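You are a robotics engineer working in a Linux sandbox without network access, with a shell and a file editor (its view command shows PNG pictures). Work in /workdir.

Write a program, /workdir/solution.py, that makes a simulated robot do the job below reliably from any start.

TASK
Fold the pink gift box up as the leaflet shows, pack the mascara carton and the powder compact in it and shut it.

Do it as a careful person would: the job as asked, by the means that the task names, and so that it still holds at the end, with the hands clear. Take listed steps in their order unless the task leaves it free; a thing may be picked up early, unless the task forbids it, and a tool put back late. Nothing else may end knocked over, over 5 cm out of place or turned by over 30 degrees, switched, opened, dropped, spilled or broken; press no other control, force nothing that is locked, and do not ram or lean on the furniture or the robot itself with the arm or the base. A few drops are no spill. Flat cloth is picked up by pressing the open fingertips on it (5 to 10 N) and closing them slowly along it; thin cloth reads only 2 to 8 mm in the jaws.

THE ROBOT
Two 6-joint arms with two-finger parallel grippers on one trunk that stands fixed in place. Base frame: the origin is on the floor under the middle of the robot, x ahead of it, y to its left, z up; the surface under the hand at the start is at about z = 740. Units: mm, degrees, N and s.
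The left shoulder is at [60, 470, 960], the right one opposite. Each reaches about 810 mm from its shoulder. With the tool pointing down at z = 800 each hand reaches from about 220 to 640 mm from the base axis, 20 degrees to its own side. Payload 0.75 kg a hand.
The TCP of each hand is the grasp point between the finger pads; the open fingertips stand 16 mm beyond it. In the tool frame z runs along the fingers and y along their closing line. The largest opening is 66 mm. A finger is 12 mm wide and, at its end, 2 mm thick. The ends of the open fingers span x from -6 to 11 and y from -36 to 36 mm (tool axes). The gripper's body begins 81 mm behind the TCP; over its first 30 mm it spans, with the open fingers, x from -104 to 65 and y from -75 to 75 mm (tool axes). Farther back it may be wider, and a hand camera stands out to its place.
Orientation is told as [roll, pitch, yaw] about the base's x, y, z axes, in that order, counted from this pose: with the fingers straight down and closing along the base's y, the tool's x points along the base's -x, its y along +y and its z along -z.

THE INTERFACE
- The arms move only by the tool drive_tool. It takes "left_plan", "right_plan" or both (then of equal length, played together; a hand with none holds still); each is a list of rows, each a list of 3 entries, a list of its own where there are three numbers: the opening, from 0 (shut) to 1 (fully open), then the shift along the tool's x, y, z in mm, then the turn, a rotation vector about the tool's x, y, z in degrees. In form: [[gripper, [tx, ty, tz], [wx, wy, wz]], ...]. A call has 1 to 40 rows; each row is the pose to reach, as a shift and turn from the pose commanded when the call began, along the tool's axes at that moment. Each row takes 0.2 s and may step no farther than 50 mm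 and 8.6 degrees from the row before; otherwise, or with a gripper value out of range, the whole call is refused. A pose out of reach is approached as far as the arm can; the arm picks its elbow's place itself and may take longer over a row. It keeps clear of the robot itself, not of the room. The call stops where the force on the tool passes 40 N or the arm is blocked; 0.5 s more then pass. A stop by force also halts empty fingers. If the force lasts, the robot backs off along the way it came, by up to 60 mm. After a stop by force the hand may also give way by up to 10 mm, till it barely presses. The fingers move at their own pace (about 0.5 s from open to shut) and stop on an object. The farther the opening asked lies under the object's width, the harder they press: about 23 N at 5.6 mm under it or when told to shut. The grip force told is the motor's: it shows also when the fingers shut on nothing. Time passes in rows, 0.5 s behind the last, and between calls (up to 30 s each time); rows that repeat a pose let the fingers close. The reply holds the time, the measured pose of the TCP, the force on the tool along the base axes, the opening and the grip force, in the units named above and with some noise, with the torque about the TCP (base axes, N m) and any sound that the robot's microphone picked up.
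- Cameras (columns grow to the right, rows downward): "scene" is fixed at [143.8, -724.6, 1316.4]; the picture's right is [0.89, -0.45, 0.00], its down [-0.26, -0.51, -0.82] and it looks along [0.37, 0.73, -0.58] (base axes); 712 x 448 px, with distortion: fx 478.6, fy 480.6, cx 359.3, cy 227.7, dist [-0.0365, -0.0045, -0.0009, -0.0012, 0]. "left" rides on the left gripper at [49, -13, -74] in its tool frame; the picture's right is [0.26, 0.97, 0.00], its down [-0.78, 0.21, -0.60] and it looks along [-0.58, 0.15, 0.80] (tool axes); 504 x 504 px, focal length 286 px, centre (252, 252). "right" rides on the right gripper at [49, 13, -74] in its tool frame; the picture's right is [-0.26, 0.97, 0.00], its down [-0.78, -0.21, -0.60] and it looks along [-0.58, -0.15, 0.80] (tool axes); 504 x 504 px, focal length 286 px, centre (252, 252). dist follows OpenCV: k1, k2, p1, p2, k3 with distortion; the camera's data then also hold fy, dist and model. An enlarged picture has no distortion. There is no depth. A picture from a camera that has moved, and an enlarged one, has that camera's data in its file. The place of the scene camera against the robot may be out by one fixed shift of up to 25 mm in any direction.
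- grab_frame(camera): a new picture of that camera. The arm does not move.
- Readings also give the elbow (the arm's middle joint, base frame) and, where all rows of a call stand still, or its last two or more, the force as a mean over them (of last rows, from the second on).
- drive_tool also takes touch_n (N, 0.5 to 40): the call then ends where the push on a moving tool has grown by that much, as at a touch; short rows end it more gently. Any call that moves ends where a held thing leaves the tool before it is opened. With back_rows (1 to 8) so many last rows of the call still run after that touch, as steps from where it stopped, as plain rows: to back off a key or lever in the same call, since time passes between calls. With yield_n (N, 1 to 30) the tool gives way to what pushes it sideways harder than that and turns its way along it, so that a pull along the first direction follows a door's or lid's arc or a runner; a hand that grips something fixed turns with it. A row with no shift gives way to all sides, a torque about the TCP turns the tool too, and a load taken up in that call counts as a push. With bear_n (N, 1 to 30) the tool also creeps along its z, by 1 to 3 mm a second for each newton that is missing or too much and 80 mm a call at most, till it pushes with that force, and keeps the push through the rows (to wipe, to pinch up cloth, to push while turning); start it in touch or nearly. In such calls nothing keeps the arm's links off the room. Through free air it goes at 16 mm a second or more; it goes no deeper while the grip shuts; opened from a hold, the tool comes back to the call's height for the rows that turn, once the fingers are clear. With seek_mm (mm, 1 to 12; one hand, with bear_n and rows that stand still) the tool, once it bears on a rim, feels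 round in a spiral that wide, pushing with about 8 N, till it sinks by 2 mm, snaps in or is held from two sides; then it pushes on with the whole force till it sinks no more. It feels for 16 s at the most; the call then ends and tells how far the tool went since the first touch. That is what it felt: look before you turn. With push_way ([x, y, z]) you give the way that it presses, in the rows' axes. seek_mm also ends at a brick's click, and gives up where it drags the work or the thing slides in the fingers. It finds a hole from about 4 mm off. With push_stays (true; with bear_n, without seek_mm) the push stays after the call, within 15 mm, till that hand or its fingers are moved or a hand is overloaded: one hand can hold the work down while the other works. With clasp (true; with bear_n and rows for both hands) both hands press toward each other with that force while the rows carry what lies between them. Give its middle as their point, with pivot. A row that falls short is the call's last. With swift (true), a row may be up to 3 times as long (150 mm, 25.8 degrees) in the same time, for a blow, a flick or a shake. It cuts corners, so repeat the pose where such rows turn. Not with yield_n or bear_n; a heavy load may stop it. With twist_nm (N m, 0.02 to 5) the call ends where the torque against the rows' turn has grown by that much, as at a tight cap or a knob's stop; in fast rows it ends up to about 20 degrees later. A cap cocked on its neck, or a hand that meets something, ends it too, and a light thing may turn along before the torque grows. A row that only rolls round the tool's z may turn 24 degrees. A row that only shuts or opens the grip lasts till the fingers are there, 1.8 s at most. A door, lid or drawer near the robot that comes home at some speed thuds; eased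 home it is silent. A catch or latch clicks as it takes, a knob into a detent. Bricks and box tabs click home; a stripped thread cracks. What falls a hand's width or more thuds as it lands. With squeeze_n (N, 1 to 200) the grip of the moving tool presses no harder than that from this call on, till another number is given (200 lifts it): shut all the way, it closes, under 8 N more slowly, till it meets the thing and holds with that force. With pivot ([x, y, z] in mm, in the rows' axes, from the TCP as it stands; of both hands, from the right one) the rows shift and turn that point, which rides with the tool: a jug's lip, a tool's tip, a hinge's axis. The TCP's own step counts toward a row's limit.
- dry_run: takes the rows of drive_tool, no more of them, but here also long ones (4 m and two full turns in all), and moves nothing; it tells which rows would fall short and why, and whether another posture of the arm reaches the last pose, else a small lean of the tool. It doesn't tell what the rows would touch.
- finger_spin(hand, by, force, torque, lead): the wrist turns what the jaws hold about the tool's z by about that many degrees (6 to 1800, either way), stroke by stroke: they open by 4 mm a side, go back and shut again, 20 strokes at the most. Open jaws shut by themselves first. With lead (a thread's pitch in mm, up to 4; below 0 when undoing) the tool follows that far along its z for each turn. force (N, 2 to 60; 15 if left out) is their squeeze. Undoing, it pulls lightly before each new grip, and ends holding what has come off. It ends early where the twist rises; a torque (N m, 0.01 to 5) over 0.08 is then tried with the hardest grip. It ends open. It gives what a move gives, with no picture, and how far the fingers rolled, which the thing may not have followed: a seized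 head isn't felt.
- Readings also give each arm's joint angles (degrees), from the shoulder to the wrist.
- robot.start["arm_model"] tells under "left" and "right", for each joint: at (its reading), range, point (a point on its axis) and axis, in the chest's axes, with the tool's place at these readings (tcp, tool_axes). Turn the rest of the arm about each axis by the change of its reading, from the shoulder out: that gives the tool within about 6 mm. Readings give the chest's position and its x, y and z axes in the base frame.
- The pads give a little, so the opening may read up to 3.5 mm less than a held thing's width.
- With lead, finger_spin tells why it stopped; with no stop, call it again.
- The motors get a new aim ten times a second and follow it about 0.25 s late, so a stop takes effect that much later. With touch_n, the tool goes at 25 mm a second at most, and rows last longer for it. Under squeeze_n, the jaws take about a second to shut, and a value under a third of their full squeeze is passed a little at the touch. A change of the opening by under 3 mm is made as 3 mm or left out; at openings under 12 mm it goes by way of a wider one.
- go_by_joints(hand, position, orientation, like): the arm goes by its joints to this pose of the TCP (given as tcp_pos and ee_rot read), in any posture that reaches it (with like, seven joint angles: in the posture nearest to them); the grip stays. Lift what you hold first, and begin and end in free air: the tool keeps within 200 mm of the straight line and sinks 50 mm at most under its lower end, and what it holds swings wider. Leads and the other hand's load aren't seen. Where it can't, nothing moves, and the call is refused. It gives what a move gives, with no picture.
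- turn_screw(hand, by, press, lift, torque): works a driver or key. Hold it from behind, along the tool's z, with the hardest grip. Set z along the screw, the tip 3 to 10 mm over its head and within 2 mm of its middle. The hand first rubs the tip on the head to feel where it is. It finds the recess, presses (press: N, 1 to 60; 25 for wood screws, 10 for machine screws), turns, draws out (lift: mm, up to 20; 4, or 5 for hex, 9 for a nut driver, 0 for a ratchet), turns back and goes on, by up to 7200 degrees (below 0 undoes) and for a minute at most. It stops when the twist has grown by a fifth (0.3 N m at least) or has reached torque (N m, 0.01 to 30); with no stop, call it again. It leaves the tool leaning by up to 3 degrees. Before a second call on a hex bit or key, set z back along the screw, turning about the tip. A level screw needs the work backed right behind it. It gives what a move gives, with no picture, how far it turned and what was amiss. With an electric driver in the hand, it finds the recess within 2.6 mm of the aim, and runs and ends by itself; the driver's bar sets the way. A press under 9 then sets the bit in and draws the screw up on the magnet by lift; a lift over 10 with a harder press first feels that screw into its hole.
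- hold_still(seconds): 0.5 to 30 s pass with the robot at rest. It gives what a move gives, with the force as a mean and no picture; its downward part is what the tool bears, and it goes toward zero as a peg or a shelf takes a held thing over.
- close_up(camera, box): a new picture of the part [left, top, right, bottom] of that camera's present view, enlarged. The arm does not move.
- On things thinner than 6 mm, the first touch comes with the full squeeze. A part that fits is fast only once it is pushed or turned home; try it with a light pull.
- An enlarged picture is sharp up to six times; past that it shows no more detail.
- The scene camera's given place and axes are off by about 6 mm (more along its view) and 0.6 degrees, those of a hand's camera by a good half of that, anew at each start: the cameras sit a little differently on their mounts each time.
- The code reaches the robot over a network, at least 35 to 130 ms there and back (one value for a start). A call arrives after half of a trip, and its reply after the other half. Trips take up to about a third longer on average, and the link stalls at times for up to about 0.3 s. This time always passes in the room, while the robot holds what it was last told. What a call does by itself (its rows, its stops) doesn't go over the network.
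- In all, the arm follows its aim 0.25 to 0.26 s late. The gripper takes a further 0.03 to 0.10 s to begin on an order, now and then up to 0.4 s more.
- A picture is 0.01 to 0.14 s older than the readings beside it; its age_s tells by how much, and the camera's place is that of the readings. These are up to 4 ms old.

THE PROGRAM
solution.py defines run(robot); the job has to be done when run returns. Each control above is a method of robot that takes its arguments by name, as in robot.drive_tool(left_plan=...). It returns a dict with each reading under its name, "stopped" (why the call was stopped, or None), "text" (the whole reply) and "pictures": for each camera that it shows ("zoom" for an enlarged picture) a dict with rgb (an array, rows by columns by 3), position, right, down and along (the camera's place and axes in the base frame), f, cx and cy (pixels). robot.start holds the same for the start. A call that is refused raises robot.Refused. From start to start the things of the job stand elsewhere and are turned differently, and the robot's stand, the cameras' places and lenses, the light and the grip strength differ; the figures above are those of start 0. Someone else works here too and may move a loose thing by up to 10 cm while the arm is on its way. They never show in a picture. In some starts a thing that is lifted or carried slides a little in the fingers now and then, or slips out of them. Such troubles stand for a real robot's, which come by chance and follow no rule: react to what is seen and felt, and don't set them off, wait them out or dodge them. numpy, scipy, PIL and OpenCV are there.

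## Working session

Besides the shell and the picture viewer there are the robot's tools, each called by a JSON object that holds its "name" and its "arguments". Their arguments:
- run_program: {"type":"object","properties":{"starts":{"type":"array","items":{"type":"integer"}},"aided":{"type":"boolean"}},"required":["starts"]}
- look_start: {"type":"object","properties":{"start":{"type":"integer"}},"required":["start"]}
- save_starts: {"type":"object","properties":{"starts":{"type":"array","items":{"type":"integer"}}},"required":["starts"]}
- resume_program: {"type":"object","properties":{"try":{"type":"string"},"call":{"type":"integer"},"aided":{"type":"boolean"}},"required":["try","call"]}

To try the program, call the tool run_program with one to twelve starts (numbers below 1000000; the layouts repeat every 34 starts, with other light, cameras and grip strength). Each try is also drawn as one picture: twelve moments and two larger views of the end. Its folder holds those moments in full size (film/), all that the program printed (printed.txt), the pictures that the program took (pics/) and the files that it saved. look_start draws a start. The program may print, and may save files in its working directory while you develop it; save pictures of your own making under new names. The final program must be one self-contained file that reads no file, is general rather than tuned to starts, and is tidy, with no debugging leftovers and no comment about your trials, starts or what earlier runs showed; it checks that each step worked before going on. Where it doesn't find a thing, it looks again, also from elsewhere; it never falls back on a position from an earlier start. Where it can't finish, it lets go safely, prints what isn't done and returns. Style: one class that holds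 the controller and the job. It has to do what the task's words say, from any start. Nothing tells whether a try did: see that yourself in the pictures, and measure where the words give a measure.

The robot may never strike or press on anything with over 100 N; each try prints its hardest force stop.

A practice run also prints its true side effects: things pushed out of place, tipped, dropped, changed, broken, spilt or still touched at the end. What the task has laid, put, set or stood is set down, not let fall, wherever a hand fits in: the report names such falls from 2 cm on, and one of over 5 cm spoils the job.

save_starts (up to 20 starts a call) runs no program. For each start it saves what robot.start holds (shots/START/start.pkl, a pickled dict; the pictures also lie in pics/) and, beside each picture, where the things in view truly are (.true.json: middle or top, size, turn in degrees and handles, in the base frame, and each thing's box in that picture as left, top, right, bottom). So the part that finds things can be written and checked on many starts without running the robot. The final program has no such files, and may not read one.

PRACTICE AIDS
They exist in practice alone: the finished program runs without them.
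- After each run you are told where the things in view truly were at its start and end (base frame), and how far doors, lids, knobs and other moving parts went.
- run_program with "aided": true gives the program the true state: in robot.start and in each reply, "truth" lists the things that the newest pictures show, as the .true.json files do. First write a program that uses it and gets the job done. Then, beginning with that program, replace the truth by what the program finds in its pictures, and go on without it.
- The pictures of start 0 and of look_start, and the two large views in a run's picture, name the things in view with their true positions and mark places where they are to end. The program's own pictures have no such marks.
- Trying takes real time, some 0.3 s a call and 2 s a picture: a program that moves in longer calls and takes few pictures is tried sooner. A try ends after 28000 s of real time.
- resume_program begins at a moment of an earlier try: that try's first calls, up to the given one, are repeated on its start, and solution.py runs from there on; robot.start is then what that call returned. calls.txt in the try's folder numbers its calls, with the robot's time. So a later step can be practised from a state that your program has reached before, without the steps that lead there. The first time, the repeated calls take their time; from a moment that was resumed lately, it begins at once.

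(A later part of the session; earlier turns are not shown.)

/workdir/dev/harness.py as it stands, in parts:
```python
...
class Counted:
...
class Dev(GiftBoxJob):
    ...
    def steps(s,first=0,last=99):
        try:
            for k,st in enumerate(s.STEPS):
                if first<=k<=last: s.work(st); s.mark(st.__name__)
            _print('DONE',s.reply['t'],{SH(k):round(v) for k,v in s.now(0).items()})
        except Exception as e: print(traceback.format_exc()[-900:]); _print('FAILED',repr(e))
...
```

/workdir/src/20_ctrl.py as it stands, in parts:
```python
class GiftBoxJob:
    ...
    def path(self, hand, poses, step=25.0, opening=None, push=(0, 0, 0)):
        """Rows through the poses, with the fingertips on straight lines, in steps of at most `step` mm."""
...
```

```bash
cd /workdir; ls runs/064_start105 runs/064_start105/film; ls runs/064_start105/pics | tail -30; ls runs/064_start106/pics | tail -30; cat src/20_ctrl.py
```

```text
runs/064_start105:
calls.txt
film
film.png
pics
printed.txt
solution.py

runs/064_start105/film:
00_0s.png
01_34s.png
02_87s.png
03_127s.png
04_195s.png
05_278s.png
06_437s.png
07_618s.png
08_770s.png
09_908s.png
10_1118s.png
11_1292s.png
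467_left.json
467_left.png
469_left.json
469_left.png
472_left.json
472_left.png
478_left.json
478_left.png
486_left.json
486_left.png
488_left.json
488_left.png
490_left.json
490_left.png
494_left.json
494_left.png
502_right.json
502_right.png
505_left.json
505_left.png
531_left.json
531_left.png
551_left.json
551_left.png
579_left.json
579_left.png
607_left.json
607_left.png
635_left.json
635_left.png
485_left.json
485_left.png
487_left.json
487_left.png
490_left.json
490_left.png
496_left.json
496_left.png
504_left.json
504_left.png
506_left.json
506_left.png
508_left.json
508_left.png
512_left.json
512_left.png
520_right.json
520_right.png
523_left.json
523_left.png
550_left.json
550_left.png
569_left.json
569_left.png
597_left.json
597_left.png
625_left.json
625_left.png
653_left.json
653_left.png

class GiftBoxJob:
    """The controller of both arms and the job that they do."""

    class Stuck(Exception):
        """The job can't be finished."""

    class Halted(Exception):
        """A move didn't go as planned; the step that it belongs to can be tried again."""

    def __init__(self, robot):
        self.robot = robot
        self.reply = robot.start
        self.box, self.angles = None, dict.fromkeys(PANELS, 0.0)
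        self.station, self.warmth = None, dict.fromkeys(CAMERAS, 0.35)
        self.table = self.obstacles = self.clearance = None
        self.things, self.work_gaps, self.doubled = {}, None, False
        self.arms = {}
        for hand in HANDS:
            chain = make_chain(robot.start["arm_model"][hand], robot.start["chest position"])
            mount = inverse(self.read_pose(hand)) @ camera_pose(robot.start["pictures"][hand])
            self.arms[hand] = SimpleNamespace(
                chain=chain, mount=mount, offsets=np.zeros(6), shift=np.zeros(3),  # its model and calibration
                command=self.read_pose(hand), aim=self.read_pose(hand), joints=chain.at, opening=OPEN,  # last told
                push=np.zeros(3), strain=np.zeros(6), sliding=np.zeros(6),  # what the command is ahead of the aim for
                adrift=True, watching=False, holding=False, load=())

    # ---------------------------------------------------------------- where the hands are

    def read_pose(self, hand):
        rotation = Rotation.from_euler("xyz", self.reply[f"{hand}_ee_rot"], degrees=True).as_matrix()
        return pose(self.reply[f"{hand}_tcp_pos"], rotation @ DOWN)

    def read_joints(self, hand):
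        rough = np.array(self.reply[f"{hand}_joint angles"])[JOINTS]
        return solve(self.arms[hand].chain, self.read_pose(hand), rough)[0]

    def tool_at(self, hand, joints):
        arm = self.arms[hand]
        return pose(arm.shift) @ forward(arm.chain, joints + arm.offsets)[0]

    def tool(self, hand):
        """The tool's pose in the room, from the readings and the arm's calibration."""
        return self.tool_at(hand, self.read_joints(hand))

    def joints_for(self, hand, target, near):
        arm = self.arms[hand]
        joints, miss = solve(arm.chain, pose(-arm.shift) @ target, near + arm.offsets)
        return joints - arm.offsets, miss

    # ---------------------------------------------------------------- moving

    def anchor(self, hand):
        """Gives the arm an absolute command in free air, so that later relative rows can be reckoned from it."""
        arm = self.arms[hand]
        joints = self.read_joints(hand)
        command = forward(arm.chain, joints + self.lead(arm, joints))[0]
        angles = Rotation.from_matrix(command[:3, :3] @ DOWN).as_euler("xyz", degrees=True)
        with suppress(self.robot.Refused):
            self.reply = self.robot.go_by_joints(hand=hand, position=command[:3, 3].tolist(),
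                                                 orientation=angles.tolist())
            arm.joints, arm.command, arm.aim, arm.adrift = joints, command, self.tool_at(hand, joints), False

    @staticmethod
    def lead(arm, joints):
        """How far each joint's command has to lie ahead of the joint, for its sag and its friction."""
        points = forward(arm.chain, joints)[1]
        reach = np.linalg.norm((points[4] - points[1])[:2]) / 100
        sag = np.array([0, 0.3 - 0.38 * reach, -0.3, 0, 0, 0])
        friction = np.array([0.2, 0.3 + 0.18 * reach, 0.45, 0.2, 0.26, 0.22])
        return sag + friction * arm.sliding

    def row(self, hand, arm, ease, target, opening, push):
        """One row for drive_tool that brings the tool to the target; `arm` is the arm's state as the plan has it."""
        joints, miss = self.joints_for(hand, target, arm.joints)
        if miss > 3:
            raise self.Halted(f"the {hand} hand can't reach {np.round(target[:3, 3])}")
        tool, points, axes = forward(arm.chain, joints)
        strain = np.cross(axes, carry(tool, TIP) - points) @ push / 1000 / STIFFNESS
        step = joints + strain - arm.joints - arm.strain
        arm.sliding = arm.sliding + (np.sign(step) - arm.sliding) * np.minimum(ease, np.abs(step) / 0.08)
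        arm.joints, arm.strain, arm.aim, arm.opening, arm.push = joints, strain, target, opening, np.array(push)
        command = forward(arm.chain, joints + strain + self.lead(arm, joints))[0]
        change = inverse(arm.command) @ command
        excess = max(np.linalg.norm(change[:3, 3]) / 49, np.linalg.norm(rotation_vector(change)) / 8.4)
        arm.command = blend(arm.command, command, 1 / excess, np.zeros(3)) if excess > 1 else command
        relative = inverse(self.arms[hand].command) @ arm.command
        return [float(np.clip(opening / OPEN, 0, 1)), relative[:3, 3].tolist(), rotation_vector(relative).tolist()]

    def play(self, paths, ease=1.0, **options):
        """Plays lists of (pose, opening, push), one for each hand, together; a short list waits at its end.

        With an ease under 1 the joints' friction is made up for bit by bit, so that the tool starts without a jerk."""
        first, length = 0, max(len(path) for path in paths.values())
        while first < length:
            arms, last = {hand: copy(self.arms[hand]) for hand in paths}, min(first + 40, length)
            plans = {f"{hand}_plan": [self.row(hand, arms[hand], ease, *path[min(k, len(path) - 1)])
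                                      for k in range(first, last)] for hand, path in paths.items()}
            self.reply = self.robot.drive_tool(**plans, **options)
            for hand, arm in arms.items():
                vars(self.arms[hand]).update(vars(arm))
            stopped = self.reply["stopped"]
            if stopped:
                resting = {hand: [(arm.aim, arm.opening, arm.push)] for hand, arm in self.arms.items()
                           if hand not in paths and arm.push.any()}
                for hand in HANDS:
                    self.adopt(hand)
                if len(self.arms["left"].load) or "left the tool" not in stopped:
                    raise self.Halted(stopped)
                last, paths = first + int(re.search(r"row (\d+)", stopped)[1]) - 1, {**paths, **resting}
            first = last

    def adopt(self, hand):
        """After a stop the robot holds each arm where it is, and counts further rows from there."""
        arm = self.arms[hand]
        arm.joints, arm.aim, arm.adrift = self.read_joints(hand), self.tool(hand), True
        arm.strain, arm.push, arm.sliding = np.zeros(6), np.zeros(3), np.zeros(6)
        arm.command = forward(arm.chain, arm.joints + self.lead(arm, arm.joints))[0]

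    def path(self, hand, poses, step=25.0, opening=None, push=(0, 0, 0)):
        """Rows through the poses, with the fingertips on straight lines, in steps of at most `step` mm."""
        arm = self.arms[hand]
        opening = arm.opening if opening is None else opening
        rows, last = [], arm.aim
        for target in poses:
            distance = np.linalg.norm(carry(target, TIP) - carry(last, TIP))
            angle = np.linalg.norm(rotation_vector(inverse(last) @ target))
            count = max(1, int(np.ceil(max(distance / step, angle / min(6.0, step)) - 0.01)))
            rows += [(blend(last, target, k / count), opening, push) for k in range(1, count + 1)]
            last = target
        return rows

    def reaches(self, hand, target):
        """The joint angles for a pose that the arm reaches with some room to spare, else None."""
        arm = self.arms[hand]
        for near in (arm.joints, arm.joints * (1, 1, 1, 0, 1, 0)):
            joints, miss = self.joints_for(hand, target, near)
            _, points, _ = forward(arm.chain, joints + arm.offsets)
            room = np.minimum(joints - arm.chain.range[:, 0], arm.chain.range[:, 1] - joints).min()
            if miss < 0.5 and room > 3 and np.linalg.norm(points[4] - points[1]) < 596 and abs(joints[4]) > 10:
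                return joints
        return None

    def swing(self, hand, target, opening=None):
        """Rows that take the tool to the target through free air, joint by joint, but never lower than the ends."""
        arm = self.arms[hand]
        joints = self.reaches(hand, target)
        if joints is None:
            raise self.Halted(f"the {hand} hand can't reach {np.round(target[:3, 3])}")
        poses = [self.tool_at(hand, arm.joints + share * (joints - arm.joints)) for share in np.linspace(0, 1, 7)]
        heights = np.array([self.height(hand, place, arm.opening) for place in poses])
        rises = np.maximum(heights[[0, -1]].min() - heights, 0)
        return self.path(hand, [pose(rise * Z) @ place for place, rise in zip(poses[1:], rises[1:])], 35.0, opening)

    def height(self, hand, place, opening):
        """How high above the table the fingers, and what they carry, are with the tool at this place."""
        return carry(place, [*finger_points(opening), *self.arms[hand].load])[:, 2].min() - TABLE

    def move(self, hand, *poses, step=25.0, opening=None, push=(0, 0, 0), **options):
        self.play({hand: self.path(hand, poses, step, opening, push)}, **options)

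    def grip(self, hand, opening, **options):
        arm = self.arms[hand]
        self.play({hand: [(arm.aim, opening, arm.push)] * 3}, **options)

    def settle(self, errors, axes=(1, 1, 1)):
        """Adds to the hands' pushes till they are no farther off their aims than by the given errors."""
        for _ in range(3):
            lags = {hand: np.clip(error - self.error(hand), -6, 6) * axes for hand, error in errors.items()}
            if max(np.linalg.norm(lag) for lag in lags.values()) > 1.5:
                self.play({hand: [(self.arms[hand].aim, self.arms[hand].opening, self.arms[hand].push + 0.7 * lag)] * 2
                           for hand, lag in lags.items()})

    def wait(self, seconds):
        self.reply = self.robot.hold_still(seconds=seconds)

    def width(self, hand):
        return self.reply[f"{hand}_width"]

    def error(self, hand, part=TIP):
        """How far a part of the tool is from where it is meant to be."""
        return carry(self.tool(hand), part) - carry(self.arms[hand].aim, part)
```

```bash
cd /workdir; python3 - <<'E'
from PIL import Image
fs=[('105',f) for f in ('494_left','502_right','505_left','531_left','551_left','579_left')]+[('106',f) for f in ('512_left','520_right','523_left','550_left','569_left','597_left')]
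W=420
im=Image.new('RGB',(W*4,W*3))
for k,(s,f) in enumerate(fs):
    im.paste(Image.open(f'runs/064_start{s}/pics/{f}.png').resize((W,W)),((k%4)*W,(k//4)*W))
im.save('pics/m.png')
E
```

```text
(no output)
```

View /workdir/pics/m.png

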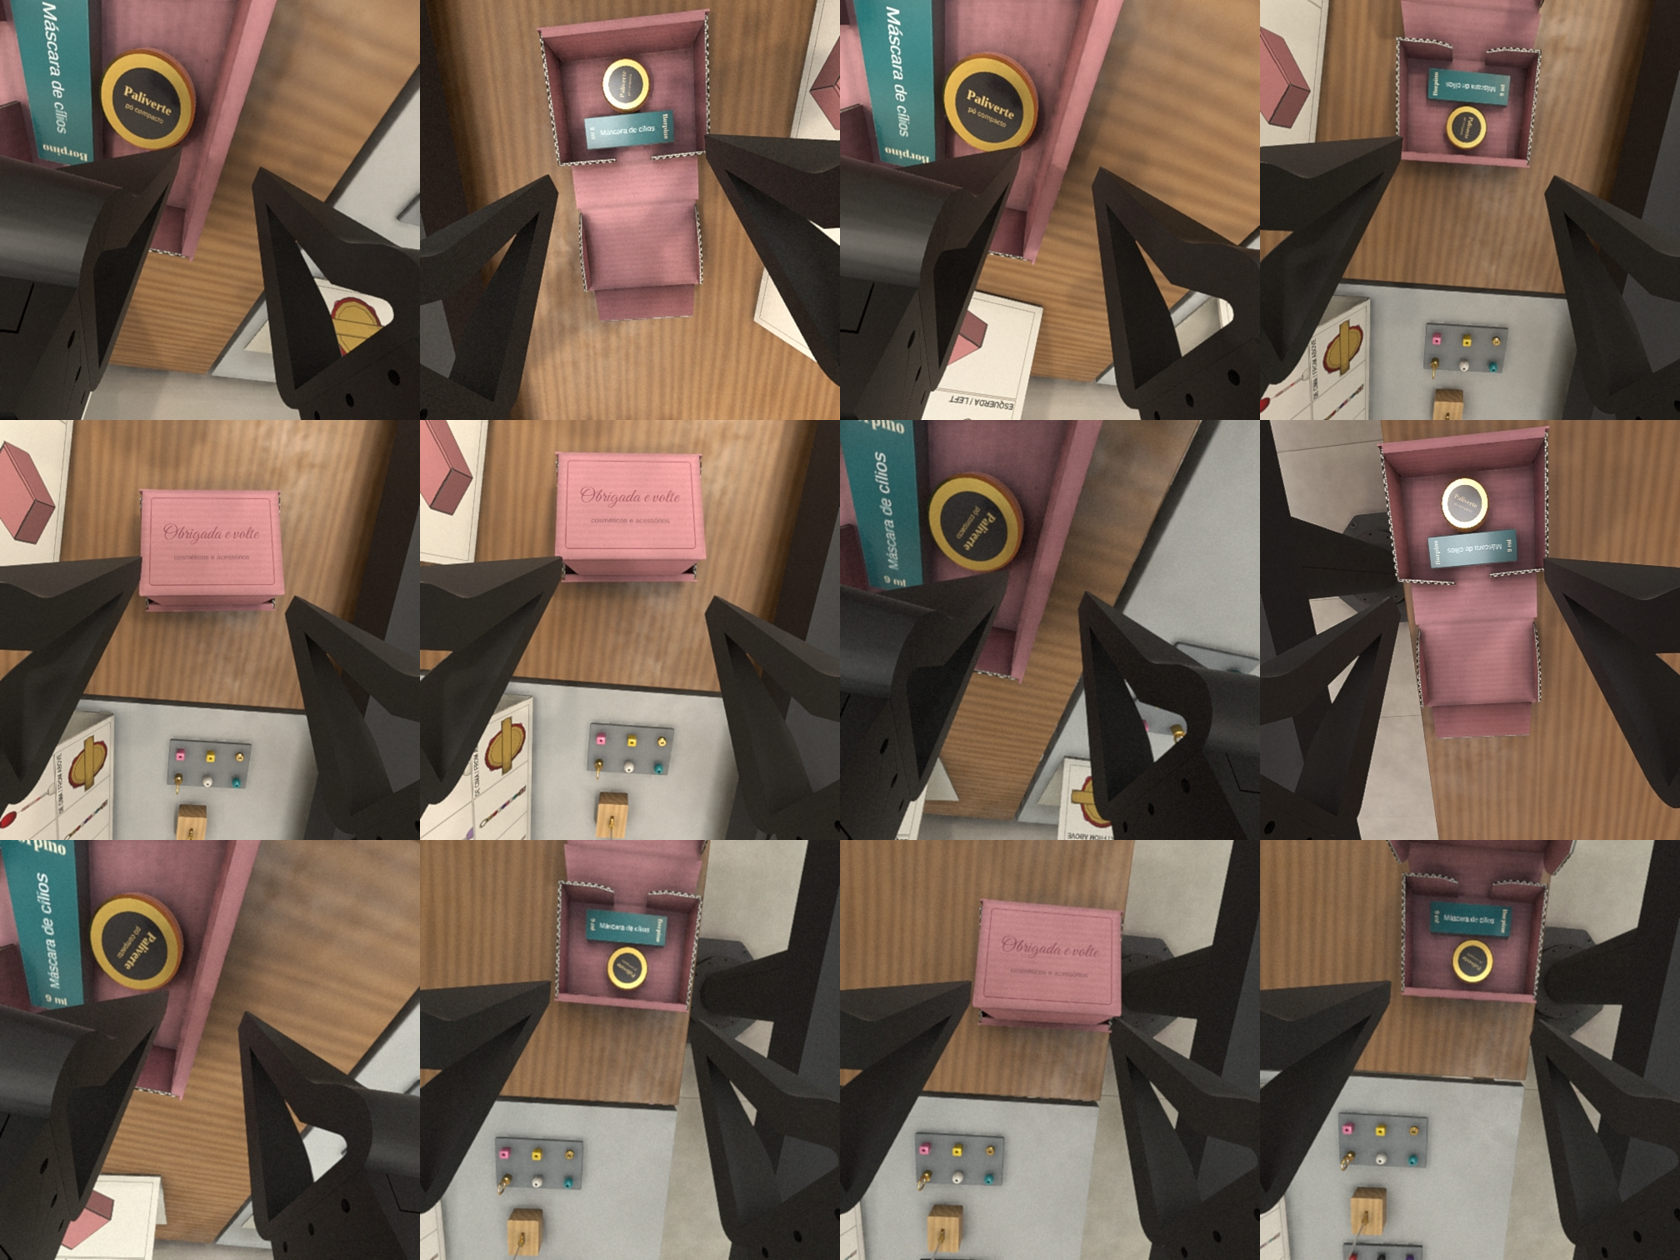

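```bash
cd /workdir; cp solution.py good_064.py; cat > solution.py <<'E'
import sys; sys.path.insert(0,'/workdir/dev')
from harness import *
def run(robot): Dev(Counted(robot)).steps(0,9)
E
sed -n 528,580p runs/064_start105/calls.txt | cut -c1-150
```

```text
528 1189.4 s drive_tool
529 1193.3 s drive_tool
530 1194.8 s drive_tool
531 1196.0 s drive_tool
532 1197.3 s drive_tool
533 1198.5 s drive_tool
534 1199.8 s drive_tool
535 1201.1 s drive_tool
536 1202.4 s drive_tool
537 1203.7 s drive_tool
538 1204.9 s drive_tool
539 1209.6 s drive_tool
540 1211.1 s drive_tool
541 1212.4 s drive_tool
542 1213.6 s drive_tool
543 1214.9 s drive_tool
544 1216.2 s drive_tool
545 1217.5 s drive_tool
546 1218.8 s drive_tool
547 1221.8 s drive_tool
548 1226.2 s drive_tool
549 1226.3 s grab_frame
550 1229.2 s drive_tool
551 1230.7 s drive_tool
552 1232.0 s drive_tool
553 1235.1 s drive_tool
554 1242.2 s drive_tool
555 1245.9 s drive_tool
556 1249.8 s drive_tool
557 1251.2 s drive_tool
558 1252.5 s drive_tool
559 1253.8 s drive_tool
560 1255.0 s drive_tool
561 1256.3 s drive_tool
562 1257.5 s drive_tool
563 1258.8 s drive_tool
564 1260.1 s drive_tool
565 1261.3 s drive_tool
566 1266.0 s drive_tool
567 1267.5 s drive_tool
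568 1268.8 s drive_tool
569 1270.0 s drive_tool
570 1271.3 s drive_tool
571 1272.6 s drive_tool
572 1273.8 s drive_tool
573 1275.1 s drive_tool
574 1278.1 s drive_tool
575 1282.6 s drive_tool
576 1282.8 s grab_frame
577 1284.4 s drive_tool
578 1288.7 s drive_tool
579 1290.0 s drive_tool
580 1291.8 s drive_tool
```

{"name": "run_program", "arguments": {"starts": [105,106,108,113], "aided": true}}

```text
start 105: the program ran to its end; ended at 1309 s after 654 calls; force stops 2, the hardest at 40 N; side effects: none; picture: runs/065_start105/film.png
truly, at the start (base frame, mm): pink gift box middle [337.0, -25.0, 741.0], turned 164.0 degrees; mascara carton middle [485.0, 187.0, 749.0], turned 153.0 degrees; pink gift box inside top [336.0, -27.0, 743.0], turned 164.0 degrees; powder compact middle [296.0, 222.0, 749.0], turned 142.0 degrees; pink square bead middle [406.0, 360.0, 752.0], turned -90.0 degrees; pink gift box back wall middle [311.0, -116.0, 741.0], turned to -0.0 degrees (shut 90.0, open 0.0); yellow square bead middle [356.0, 360.0, 752.0], turned -90.0 degrees; charm ring middle [406.0, 410.0, 762.0], turned -90.0 degrees; pink gift box right side middle [231.0, 4.0, 741.0], turned to -0.0 degrees (shut 90.0, open 0.0); pink gift box right back ear middle [207.0, -85.0, 741.0], turned to 0.0 degrees (shut 90.0, open 0.0); white round bead middle [356.0, 410.0, 753.0], turned -90.0 degrees; pink gift box lid middle [287.0, -202.0, 741.0], turned to -0.0 degrees (shut 90.0, open 0.0); pink gift box front wall middle [362.0, 66.0, 741.0], turned to -0.0 degrees (shut 90.0, open 0.0); pink gift box right lid wing middle [193.0, -179.0, 741.0], turned to 0.0 degrees (shut 90.0, open 0.0); pink gift box left side middle [442.0, -55.0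, 741.0], turned to -0.0 degrees (shut 90.0, open 0.0); pink gift box right front ear middle [256.0, 93.0, 741.0], turned to -0.0 degrees (shut 90.0, open 0.0)
truly, at the end (base frame, mm): pink gift box middle [430.0, 53.0, 741.0], turned -157.0 degrees; mascara carton middle [440.0, 30.0, 752.0], turned -66.0 degrees; pink gift box inside top [431.0, 52.0, 743.0], turned -157.0 degrees; powder compact middle [418.0, 76.0, 752.0], turned 103.0 degrees; pink gift box lid flap middle [452.0, 0.0, 914.0], turned to 56.2 degrees (shut 90.0, open 0.0); pink gift box wall top middle [406.0, 112.0, 796.0], turned to 93.7 degrees (shut 90.0, open 0.0); pink gift box left lid wing middle [527.0, 19.0, 844.0], turned to 90.8 degrees (shut 90.0, open 0.0); pink gift box lid middle [465.0, -30.0, 845.0], turned to 49.4 degrees (shut 90.0, open 0.0); pink gift box front wall middle [404.0, 115.0, 769.0], turned to 89.5 degrees (shut 90.0, open 0.0); pink gift box inner wall middle [407.0, 108.0, 769.0], turned to 85.6 degrees (shut 90.0, open 0.0); pink gift box right lid wing middle [387.0, -40.0, 844.0], turned to 94.5 degrees (shut 90.0, open 0.0); pink gift box left side middle [505.0, 84.0, 769.0], turned to 91.3 degrees (shut 90.0, open 0.0); pink gift box right side middle [355.0, 22.0, 769.0], turned to 91.4 degrees (shut 90.0, open 0.0); pink gift box left back ear middle [502.0, 14.0, 768.0], turned to 89.1 degrees (shut 90.0, open 0.0); pink gift box right back ear middle [407.0, -25.0, 768.0], turned to 89.5 degrees (shut 90.0, open 0.0); pink gift box back wall middle [462.0, -24.0, 763.0], turned to 51.1 degrees (shut 90.0, open 0.0)
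truly, parts that move: pink gift box back wall turns from 90 (shut) to 0 (open) degrees: -0 at the start, -0.8 to 90.5 on the way, 51.1 at the end; pink gift box right side turns from 90 (shut) to 0 (open) degrees: -0 at the start, -0 to 157.9 on the way, 91.4 at the end; pink gift box right back ear turns from 90 (shut) to 0 (open) degrees: 0 at the start, -68.4 to 152.1 on the way, 89.5 at the end; pink gift box lid turns from 90 (shut) to 0 (open) degrees: -0 at the start, -0.1 to 84.8 on the way, 49.4 at the end; pink gift box front wall turns from 90 (shut) to 0 (open) degrees: -0 at the start, -0 to 90.5 on the way, 89.5 at the end; pink gift box right lid wing turns from 90 (shut) to 0 (open) degrees: 0 at the start, 0 to 163.4 on the way, 94.5 at the end; pink gift box left side turns from 90 (shut) to 0 (open) degrees: -0 at the start, -0 to 158.5 on the way, 91.3 at the end; pink gift box right front ear turns from 90 (shut) to 0 (open) degrees: -0 at the start, -68.5 to 148.7 on the way, 89.6 at the end
FAILED Stuck("the lid isn't shut")

start 106: the program ran to its end; ended at 967 s after 511 calls; force stops 0; side effects: none; picture: runs/065_start106/film.png
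truly, at the start (base frame, mm): pink gift box middle [424.0, -117.0, 741.0], turned 167.0 degrees; mascara carton middle [584.0, 150.0, 749.0], turned 55.0 degrees; pink gift box inside top [423.0, -118.0, 743.0], turned 167.0 degrees; powder compact middle [369.0, 135.0, 749.0], turned 3.0 degrees; pink gift box right side middle [317.0, -92.0, 741.0], turned to -0.0 degrees (shut 90.0, open 0.0); pink gift box right back ear middle [297.0, -182.0, 741.0], turned to 0.0 degrees (shut 90.0, open 0.0); pink gift box right front ear middle [338.0, -2.0, 741.0], turned to -0.0 degrees (shut 90.0, open 0.0); gold flat bead middle [456.0, 310.0, 750.0], turned -90.0 degrees; pink gift box back wall middle [403.0, -208.0, 741.0], turned to -0.0 degrees (shut 90.0, open 0.0); pink gift box inner wall middle [458.0, 35.0, 741.0], turned to -0.0 degrees (shut 90.0, open 0.0); pink gift box front wall middle [445.0, -25.0, 741.0], turned to -0.0 degrees (shut 90.0, open 0.0); yellow square bead middle [506.0, 310.0, 752.0], turned -90.0 degrees; pink gift box right lid wing middle [287.0, -276.0, 741.0], turned to 0.0 degrees (shut 90.0, open 0.0); teal round bead middle [456.0, 360.0, 753.0], turned -90.0 degrees; pink gift box wall top middle [452.0, 5.0, 741.0], turned to -0.0 degrees (shut 90.0, open 0.0); pink gift box lid middle [383.0, -295.0, 741.0], turned to -0.0 degrees (shut 90.0, open 0.0)
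truly, at the end (base frame, mm): pink gift box middle [372.0, -35.0, 742.0], turned -180.0 degrees; mascara carton middle [584.0, 150.0, 749.0], turned 55.0 degrees; pink gift box inside top [372.0, -36.0, 743.0], turned -180.0 degrees; powder compact middle [325.0, 207.0, 749.0], turned -27.0 degrees; pink gift box right back ear middle [313.0, -101.0, 776.0], turned to 85.6 degrees (shut 90.0, open 0.0); pink gift box left back ear middle [425.0, -99.0, 768.0], turned to 86.6 degrees (shut 90.0, open 0.0); pink gift box wall top middle [372.0, 29.0, 796.0], turned to 95.1 degrees (shut 90.0, open 0.0); pink gift box back wall middle [373.0, -129.0, 742.0], turned to 0.0 degrees (shut 90.0, open 0.0); pink gift box left side middle [453.0, -34.0, 769.0], turned to 91.4 degrees (shut 90.0, open 0.0); pink gift box right side middle [284.0, -35.0, 768.0], turned to 74.8 degrees (shut 90.0, open 0.0); pink gift box inner wall middle [372.0, 25.0, 769.0], turned to 84.2 degrees (shut 90.0, open 0.0); pink gift box front wall middle [372.0, 32.0, 769.0], turned to 89.5 degrees (shut 90.0, open 0.0); pink gift box lid middle [374.0, -218.0, 742.0], turned to -0.0 degrees (shut 90.0, open 0.0); pink gift box right lid wing middle [277.0, -222.0, 742.0], turned to 0.1 degrees (shut 90.0, open 0.0); pink gift box left lid wing middle [471.0, -220.0, 742.0], turned to 0.0 degrees (shut 90.0, open 0.0); pink gift box right front ear middle [265.0, 50.0, 763.0], turned to -40.3 degrees (shut 90.0, open 0.0)
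truly, parts that move: pink gift box right side turns from 90 (shut) to 0 (open) degrees: -0 at the start, -0 to 156.9 on the way, 74.8 at the end; pink gift box right back ear turns from 90 (shut) to 0 (open) degrees: 0 at the start, -65.1 to 146.2 on the way, 85.6 at the end; pink gift box right front ear turns from 90 (shut) to 0 (open) degrees: -0 at the start, -65.1 to -0 on the way, -40.3 at the end; pink gift box back wall turns from 90 (shut) to 0 (open) degrees: -0 at the start, -0.9 to 2.6 on the way, 0 at the end; pink gift box inner wall turns from 90 (shut) to 0 (open) degrees: -0 at the start, -1.3 to 110.5 on the way, 84.2 at the end; pink gift box front wall turns from 90 (shut) to 0 (open) degrees: -0 at the start, -0 to 90.4 on the way, 89.5 at the end; pink gift box right lid wing turns from 90 (shut) to 0 (open) degrees: 0 at the start, 0 to 0.1 on the way, 0.1 at the end; pink gift box wall top turns from 90 (shut) to 0 (open) degrees: -0 at the start, -0 to 99.4 on the way, 95.1 at the end
FAILED Stuck("the box isn't in its place")

start 108: the program ran to its end; ended at 1182 s after 604 calls; force stops 0; side effects: none; picture: runs/065_start108/film.png
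truly, at the start (base frame, mm): pink gift box middle [394.0, -92.0, 741.0], turned 172.0 degrees; mascara carton middle [564.0, 151.0, 749.0], turned 103.0 degrees; pink gift box inside top [393.0, -94.0, 743.0], turned 172.0 degrees; powder compact middle [373.0, 149.0, 749.0], turned 151.0 degrees; pink gift box back wall middle [380.0, -185.0, 741.0], turned to -0.0 degrees (shut 90.0, open 0.0); pink gift box lid middle [367.0, -273.0, 741.0], turned to -0.0 degrees (shut 90.0, open 0.0); pink gift box right back ear middle [272.0, -167.0, 741.0], turned to 0.0 degrees (shut 90.0, open 0.0); pink gift box left back ear middle [488.0, -200.0, 741.0], turned to 0.0 degrees (shut 90.0, open 0.0); pink gift box right lid wing middle [270.0, -262.0, 741.0], turned to 0.0 degrees (shut 90.0, open 0.0); pink gift box right side middle [286.0, -76.0, 741.0], turned to -0.0 degrees (shut 90.0, open 0.0); pink gift box left lid wing middle [462.0, -291.0, 741.0], turned to 0.0 degrees (shut 90.0, open 0.0); pink gift box left side middle [502.0, -108.0, 741.0], turned to -0.0 degrees (shut 90.0, open 0.0); pink gift box lid flap middle [354.0, -357.0, 741.0], turned to 0.0 degrees (shut 90.0, open 0.0); pink gift box front wall middle [407.0, 1.0, 741.0], turned to -0.0 degrees (shut 90.0, open 0.0); pink gift box right front ear middle [299.0, 16.0, 741.0], turned to -0.0 degrees (shut 90.0, open 0.0); pink gift box left front ear middle [515.0, -16.0, 741.0], turned to -0.0 degrees (shut 90.0, open 0.0)
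truly, at the end (base frame, mm): pink gift box middle [395.0, 0.0, 741.0], turned -180.0 degrees; pink gift box inside top [395.0, -2.0, 743.0], turned -180.0 degrees; gold flat bead middle [406.0, 410.0, 750.0], turned -90.0 degrees; pink gift box wall top middle [394.0, 63.0, 797.0], turned to 83.5 degrees (shut 90.0, open 0.0); teal bottle cap middle [381.0, -465.0, 758.0], turned -90.0 degrees; yellow square bead middle [456.0, 410.0, 752.0], turned -90.0 degrees; teal round bead middle [406.0, 460.0, 753.0], turned -90.0 degrees; pink gift box front wall middle [394.0, 67.0, 769.0], turned to 89.5 degrees (shut 90.0, open 0.0); pink gift box inner wall middle [394.0, 60.0, 770.0], turned to 95.7 degrees (shut 90.0, open 0.0); pink gift box back wall middle [395.0, -68.0, 769.0], turned to 87.8 degrees (shut 90.0, open 0.0); pink gift box lid flap middle [394.0, 55.0, 769.0], turned to 85.7 degrees (shut 90.0, open 0.0); white round bead middle [456.0, 460.0, 753.0], turned -90.0 degrees; pink square bead middle [506.0, 410.0, 752.0], turned -90.0 degrees; purple perfume bottle middle [381.0, -535.0, 771.0], turned -90.0 degrees; pink gift box lid middle [395.0, -7.0, 794.0], turned to 94.1 degrees (shut 90.0, open 0.0); pink gift box right lid wing middle [319.0, -6.0, 774.0], turned to 94.6 degrees (shut 90.0, open 0.0)
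truly, parts that move: pink gift box back wall turns from 90 (shut) to 0 (open) degrees: -0 at the start, -0.8 to 90.5 on the way, 87.8 at the end; pink gift box lid turns from 90 (shut) to 0 (open) degrees: -0 at the start, -0.2 to 94.1 on the way, 94.1 at the end; pink gift box right back ear turns from 90 (shut) to 0 (open) degrees: 0 at the start, -71.8 to 150.9 on the way, 89.5 at the end; pink gift box left back ear turns from 90 (shut) to 0 (open) degrees: 0 at the start, -70.4 to 151.8 on the way, 89.5 at the end; pink gift box right lid wing turns from 90 (shut) to 0 (open) degrees: 0 at the start, 0 to 161.2 on the way, 94.6 at the end; pink gift box right side turns from 90 (shut) to 0 (open) degrees: -0 at the start, -0 to 159 on the way, 91.3 at the end; pink gift box left lid wing turns from 90 (shut) to 0 (open) degrees: 0 at the start, 0 to 165.4 on the way, 96.7 at the end; pink gift box left side turns from 90 (shut) to 0 (open) degrees: -0 at the start, -0 to 158.6 on the way, 91.3 at the end
DONE 1182.0 {'bw': 88, 'lid': 94, 'nbe': 90, 'fbe': 90, 'nw': 95, 'ns': 91, 'fw': 90, 'fs': 91, 'flap': 86, 'nfe': 90, 'ffe': 90, 'wt': 84, 'iw': 96}

start 113: the program ran to its end; ended at 1087 s after 532 calls; force stops 0; side effects: none; picture: runs/065_start113/film.png
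truly, at the start (base frame, mm): pink gift box middle [367.0, 7.0, 741.0], turned -168.0 degrees; mascara carton middle [564.0, 183.0, 749.0], turned -96.0 degrees; pink gift box inside top [367.0, 6.0, 743.0], turned -168.0 degrees; powder compact middle [363.0, 240.0, 749.0], turned -178.0 degrees; pink gift box right side middle [260.0, -15.0, 741.0], turned to -0.0 degrees (shut 90.0, open 0.0); pink gift box right back ear middle [279.0, -106.0, 741.0], turned to 0.0 degrees (shut 90.0, open 0.0); pink gift box right front ear middle [241.0, 75.0, 741.0], turned to -0.0 degrees (shut 90.0, open 0.0); pink gift box back wall middle [386.0, -85.0, 741.0], turned to -0.0 degrees (shut 90.0, open 0.0); pink gift box front wall middle [348.0, 100.0, 741.0], turned to -0.0 degrees (shut 90.0, open 0.0); pink gift box wall top middle [341.0, 130.0, 741.0], turned to -0.0 degrees (shut 90.0, open 0.0); gold flat bead middle [356.0, 410.0, 750.0], turned -90.0 degrees; pink gift box right lid wing middle [310.0, -195.0, 741.0], turned to 0.0 degrees (shut 90.0, open 0.0); yellow square bead middle [406.0, 410.0, 752.0], turned -90.0 degrees; pink gift box inner wall middle [335.0, 160.0, 741.0], turned to -0.0 degrees (shut 90.0, open 0.0); pink gift box lid middle [405.0, -172.0, 741.0], turned to -0.0 degrees (shut 90.0, open 0.0); pink gift box left side middle [474.0, 30.0, 741.0], turned to -0.0 degrees (shut 90.0, open 0.0)
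truly, at the end (base frame, mm): pink gift box middle [382.0, 0.0, 741.0], turned 180.0 degrees; pink gift box inside top [382.0, -2.0, 743.0], turned 180.0 degrees; gold flat bead middle [356.0, 410.0, 750.0], turned -90.0 degrees; yellow square bead middle [406.0, 410.0, 752.0], turned -90.0 degrees; teal bottle cap middle [331.0, -465.0, 758.0], turned -90.0 degrees; pink gift box wall top middle [383.0, 63.0, 797.0], turned to 89.3 degrees (shut 90.0, open 0.0); teal round bead middle [356.0, 460.0, 753.0], turned -90.0 degrees; purple bottle cap middle [396.0, -465.0, 758.0], turned -90.0 degrees; pink square bead middle [456.0, 410.0, 752.0], turned -90.0 degrees; pink gift box front wall middle [383.0, 67.0, 769.0], turned to 89.5 degrees (shut 90.0, open 0.0); white round bead middle [406.0, 460.0, 753.0], turned -90.0 degrees; pink gift box back wall middle [382.0, -68.0, 769.0], turned to 87.8 degrees (shut 90.0, open 0.0); pink gift box inner wall middle [383.0, 59.0, 769.0], turned to 89.9 degrees (shut 90.0, open 0.0); pink gift box lid flap middle [383.0, 55.0, 769.0], turned to 85.8 degrees (shut 90.0, open 0.0); charm ring middle [456.0, 460.0, 762.0], turned -90.0 degrees; pink bottle cap middle [461.0, -465.0, 758.0], turned -90.0 degrees
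truly, parts that move: pink gift box right side turns from 90 (shut) to 0 (open) degrees: -0 at the start, -0 to 158.5 on the way, 91.3 at the end; pink gift box right back ear turns from 90 (shut) to 0 (open) degrees: 0 at the start, -70.4 to 149.9 on the way, 89.5 at the end; pink gift box right front ear turns from 90 (shut) to 0 (open) degrees: -0 at the start, -70.4 to 151.4 on the way, 89.6 at the end; pink gift box back wall turns from 90 (shut) to 0 (open) degrees: -0 at the start, -0.7 to 90.5 on the way, 87.8 at the end; pink gift box front wall turns from 90 (shut) to 0 (open) degrees: -0 at the start, -0 to 90.4 on the way, 89.5 at the end; pink gift box wall top turns from 90 (shut) to 0 (open) degrees: -0 at the start, -0 to 97.1 on the way, 89.3 at the end; pink gift box right lid wing turns from 90 (shut) to 0 (open) degrees: 0 at the start, 0 to 166.2 on the way, 95.2 at the end; pink gift box inner wall turns from 90 (shut) to 0 (open) degrees: -0 at the start, -0 to 105 on the way, 89.9 at the end
DONE 1086.5 {'ns': 91, 'nbe': 90, 'nfe': 90, 'bw': 88, 'fw': 97, 'wt': 89, 'nw': 95, 'iw': 90, 'lid': 94, 'fs': 90, 'fbe': 90, 'flap': 86, 'ffe': 90}
```

```bash
cd /workdir; grep -n "== mark pack_both" -A70 runs/065_start105/log.txt | cut -c1-210; echo; grep -n "== mark fold_sides" -A48 runs/065_start106/log.txt | cut -c1-200
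```

```text
120:== mark pack_both call 480 t 965.5 real 1028
121-493 see r  q0.05 |  box 386,-1,181 d=0,-1,1.0 
122-501 r ears tip 0,60,23 err 0,0,-1 F 7,7,2 w 66 | fbe=106 iw=90 nbe=107 box 386,-4,181 d=0,2,1.0 
123-513 r let go tip -0,211,164 err -0,1,0 F 0,1,-5 w 34 | bw=20 fbe=89 flap=58 nbe=90 box 387,-4,181 d=-1,2,1.0 
124-516 r upright tip -1,67,149 err -1,1,-2 F 6,6,1 w 14 | bw=85 fw=90 lid=9 box 392,4,181 d=-6,-6,1.0 
125-519 r let go tip -1,210,66 err -1,1,-2 F -2,-1,3 w 14 | bw=40 lid=1 box 392,4,181 d=-6,-6,1.0 
126-526 see l bw~38 lid~0  | fw=90 wt=90 box 392,3,181 d=1,0,0.6 
127-== mark raised call 526 t 1062.5 real 1139
128-531 r upright tip -1,77,90 err -1,3,-2 F 5,6,3 w 14 | bw=89 lid=4 box 392,2,181 d=1,1,0.6 
129-533 r over tip -2,51,64 err -2,-0,2 F 5,6,6 w 51 | bw=90 fbe=90 fw=90 lid=56 box 392,3,181 d=1,0,0.6 
130-536 l flap in tip -3,-49,99 err -3,-2,-0 F 5,-8,3 w 0 | bw=90 flap=100 fw=90 lid=59 box 392,3,181 d=1,0,0.6 
131-538 l tucked tip -4,-60,65 err -4,-4,-1 F -0,-2,4 w 0 | flap=98 lid=69 box 392,3,181 d=1,0,0.6 
132-541 l home tip -5,-30,100 err -5,12,38 F 5,-4,32 w 0 | bw=86 flap=93 iw=85 lid=73 wt=95 box 392,3,181 d=1,0,0.6 
133-551 see l lid~69 bw~90  |  box 388,43,184 d=2,-4,0.4 
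134-556 r upright tip -4,32,77 err -4,-3,10 F 1,2,6 w 13 | fw=92 flap=63 nw=95 wt=94 box 395,41,186 d=-5,-2,2.4 
135-558 r over tip -3,43,81 err -3,-8,19 F 5,4,16 w 48 | flap=43 lid=85 box 395,22,187 d=-4,17,3.4 tilt 1
136-the lid isn't shut: the wings don't go in
137-581 see l bw~34 lid~77 flap~76 q0.05 | bw=51 fbe=89 flap=56 lid=49 box 395,26,187 d=1,-0,1.0 
138-STOP 586 stopped in row 29 (right hand): the force on the tool passed its limit at 40 N (the readings are from after the stop); the commanded pose is now the measured one
139-the lid isn't shut: stopped in row 29 (right hand): the force on the tool passed its limit at 40 N (the readings are from after the stop); the commanded pose is now the measured one
140-610 see l bw~32 lid~78 flap~26 q0.04 |  box 413,39,194 d=3,0,1.0 
141-STOP 615 stopped in row 32 (right hand): the force on the tool passed its limit at 40 N (the readings are from after the stop); the commanded pose is now the measured one
142-the lid isn't shut: stopped in row 32 (right hand): the force on the tool passed its limit at 40 N (the readings are from after the stop); the commanded pose is now the measured one
143-639 see l bw~33 lid~72 flap~45 q0.12 |  box 430,53,203 d=4,0,1.2 
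144-640 see l fw~90 wt~80 iw~100 bw~33 lid~72 flap~45 ns~90 nfe~85 nbe~90 nw~84 fs~93 ffe~90 fbe~-8 fw~13 q0.18 |  box 430,53,203 d=4,0,1.0 
145-649 see l  q0.19 |  box 430,53,203 d=3,-1,0.8 
146-653 see l bw~32 lid~78 flap~70 q0.08 |  box 430,53,203 d=2,-1,0.8 
147-654 see l fw~90 wt~80 iw~100 bw~32 lid~78 flap~70 ns~90 nfe~89 nbe~89 nw~112 fs~93 ffe~86 fbe~87 fw~88 q0.07 |  box 430,53,203 d=3,-1,1.2 
148-Traceback (most recent call last):
149-  File "/workdir/dev/harness.py", line 86, in steps
150-    if first<=k<=last: s.work(st); s.mark(st.__name__)
151-                       ~~~~~~^^^^
152-  File "job", line 1680, in work
153-  File "job", line 1668, in shut
154-  File "job", line 1021, in insist
155-harness.GiftBoxJob.Stuck: the lid isn't shut
156-

49:== mark fold_sides call 215 t 377.8 real 419
50-drag {'r': (0, 30)} 395,-77,180 > 388,-40,180
51-220 confirm 0.02 [ 3. -7.] -0.0
52-232 see r   |  box 379,-42,179 d=0,-1,-1.0 
53-241 r over tip -34,25,22 err 2,1,0 F 7,8,2 w 29 | fbe=148 fs=83 box 379,-41,179 d=0,-2,-1.0 
54-248 see r fbe~89 fs~84  | fbe=87 box 379,-41,180 d=-0,-2,-0.0 
55-252 r over tip 38,25,23 err -1,2,-0 F -1,1,0 w 27 | nbe=146 ns=80 box 379,-41,180 d=-0,-2,-0.0 
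56-259 see r nbe~88 ns~82  | nbe=86 box 379,-41,180 d=-1,-1,-0.0 
57-270 l over tip -40,-26,28 err 1,-1,1 F 8,-8,2 w 28 | ffe=152 fs=79 box 377,-40,180 d=1,-2,-0.0 
58-277 see l ffe~92 fs~79  | ffe=89 fs=78 box 377,-40,180 d=-0,1,-0.8 
59-== mark fold_ears call 277 t 520.3 real 577
60-    edge 5 -0.1 [2.1 1.8 0.2]
61-    full [1.6 2.4 0.5]
62-    top [5.6 6.7 0.7]
63-285 l lifted tip -0,-159,47 err -0,-0,-1 F -6,7,-3 w 66 | iw=-1 wt=13 box 377,-41,179 d=-0,2,-1.8 
64-290 l wall up tip -0,-32,105 err -0,-0,1 F 5,-8,2 w 50 | fw=85 iw=7 nfe=-42 wt=28 box 377,-41,179 d=-0,2,-1.8 
65-297 see l fw~45 wt~21 q0.06 | fw=47 iw=1 ns=78 wt=16 box 377,-41,179 d=0,1,-1.4 
66-== mark wall call 297 t 571.7 real 631
67-300 l square tip -79,-32,33 err -0,-2,-0 F 9,-9,2 w 50 | fs=92 box 377,-41,179 d=0,1,-1.4 
68-305 l square tip 80,-30,35 err 1,-0,1 F -4,7,-4 w 50 | nfe=-34 ns=92 box 377,-41,179 d=0,1,-1.4 
69-310 l over tip -3,-62,54 err -3,-3,4 F 0,-0,19 w 26 | fw=90 iw=13 nfe=-43 ns=76 wt=75 box 377,-41,179 d=0,1,-1.4 
70-312 l down tip -3,-53,22 err -3,3,9 F 6,-8,6 w 26 | ffe=90 fw=90 iw=55 wt=99 box 377,-41,179 d=0,1,-1.4 
71-314 l pinch tip -3,-55,28 err -3,0,4 F -5,2,-3 w 19 | bw=3 fw=89 iw=72 nfe=-41 wt=91 box 377,-41,179 d=0,1,-1.4 tilt 3
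72-316 l rock tip -1,-59,24 err -1,-1,0 F -8,10,-4 w 13 | bw=0 iw=98 ns=75 wt=74 box 376,-41,180 d=1,1,-0.4 
73-318 l rock tip -1,-61,28 err -1,0,4 F 6,-12,1 w 8 | bw=2 fw=90 iw=109 wt=71 box 376,-40,180 d=1,0,-0.4 tilt 2
74-320 l back tip 1,-62,26 err 1,2,2 F -8,14,-4 w 8 | iw=110 wt=70 box 375,-40,180 d=2,0,-0.4 tilt 1
75-SOUND 322 click, click
76-322 l slid tip 3,-64,3 err 3,0,-7 F -2,7,18 w 9 | bw=0 iw=100 wt=80 box 374,-39,180 d=3,-1,-0.4 
77-326 l open tip 1,-65,4 err -2,-1,1 F 3,-3,-3 w 34 | fw=90 iw=99 nfe=-40 box 375,-39,180 d=2,-1,-0.4 
78-331 see l fw~81 q0.08 |  box 375,-39,180 d=-8,-1,-0.4 
79-332 see l fw~81 wt~4 iw~0 bw~0 lid~0 flap~0 ns~86 nfe~-32 nbe~88 nw~0 fs~84 ffe~92 fbe~89 fw~0  |  box 375,-39,180 d=-7,-1,-0.8 
80-== mark rolled call 332 t 631.6 real 727
81-338 l top tip 0,-58,59 err 0,-1,-0 F -3,2,31 w 0 | iw=84 wt=95 box 375,-39,180 d=-7,-1,-0.8 tilt 4
82-== mark fold_front call 341 t 657.2 real 749
83-345 confirm 0.04 [ 1. 20.] 0.0
84-the box isn't in its place: the box isn't where it was
85-354 see r  q0.05 |  box 372,-35,180 d=-7,-0,-2.4 
86-357 confirm 0.05 [ 0.7 21. ] 0.8
87-the box isn't in its place: the box isn't where it was
88-366 see r  q0.06 |  box 372,-35,180 d=-7,-0,-2.4 
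89-369 confirm 0.04 [-2.4 24.1] -2.6
90-the box isn't in its place: the box isn't where it was
91-378 see r  q0.07 |  box 372,-35,180 d=-7,-0,-2.6 
92-381 confirm 0.03 [24.2 20. ] -2.0
93-the box isn't in its place: the box isn't where it was
94-390 see r  q0.07 |  box 372,-35,180 d=-7,-0,-2.6 
95-391 see r fw~87 wt~33 iw~0 bw~0 lid~0 flap~73 ns~83 nfe~-29 nbe~91 nw~1 fs~85 ffe~92 fbe~90 fw~7  |  box 372,-35,180 d=-6,-2,-2.4 
96-394 confirm 0.01 [25.   0.5] -1.6
97-the box isn't in its place: the box isn't where it was
```

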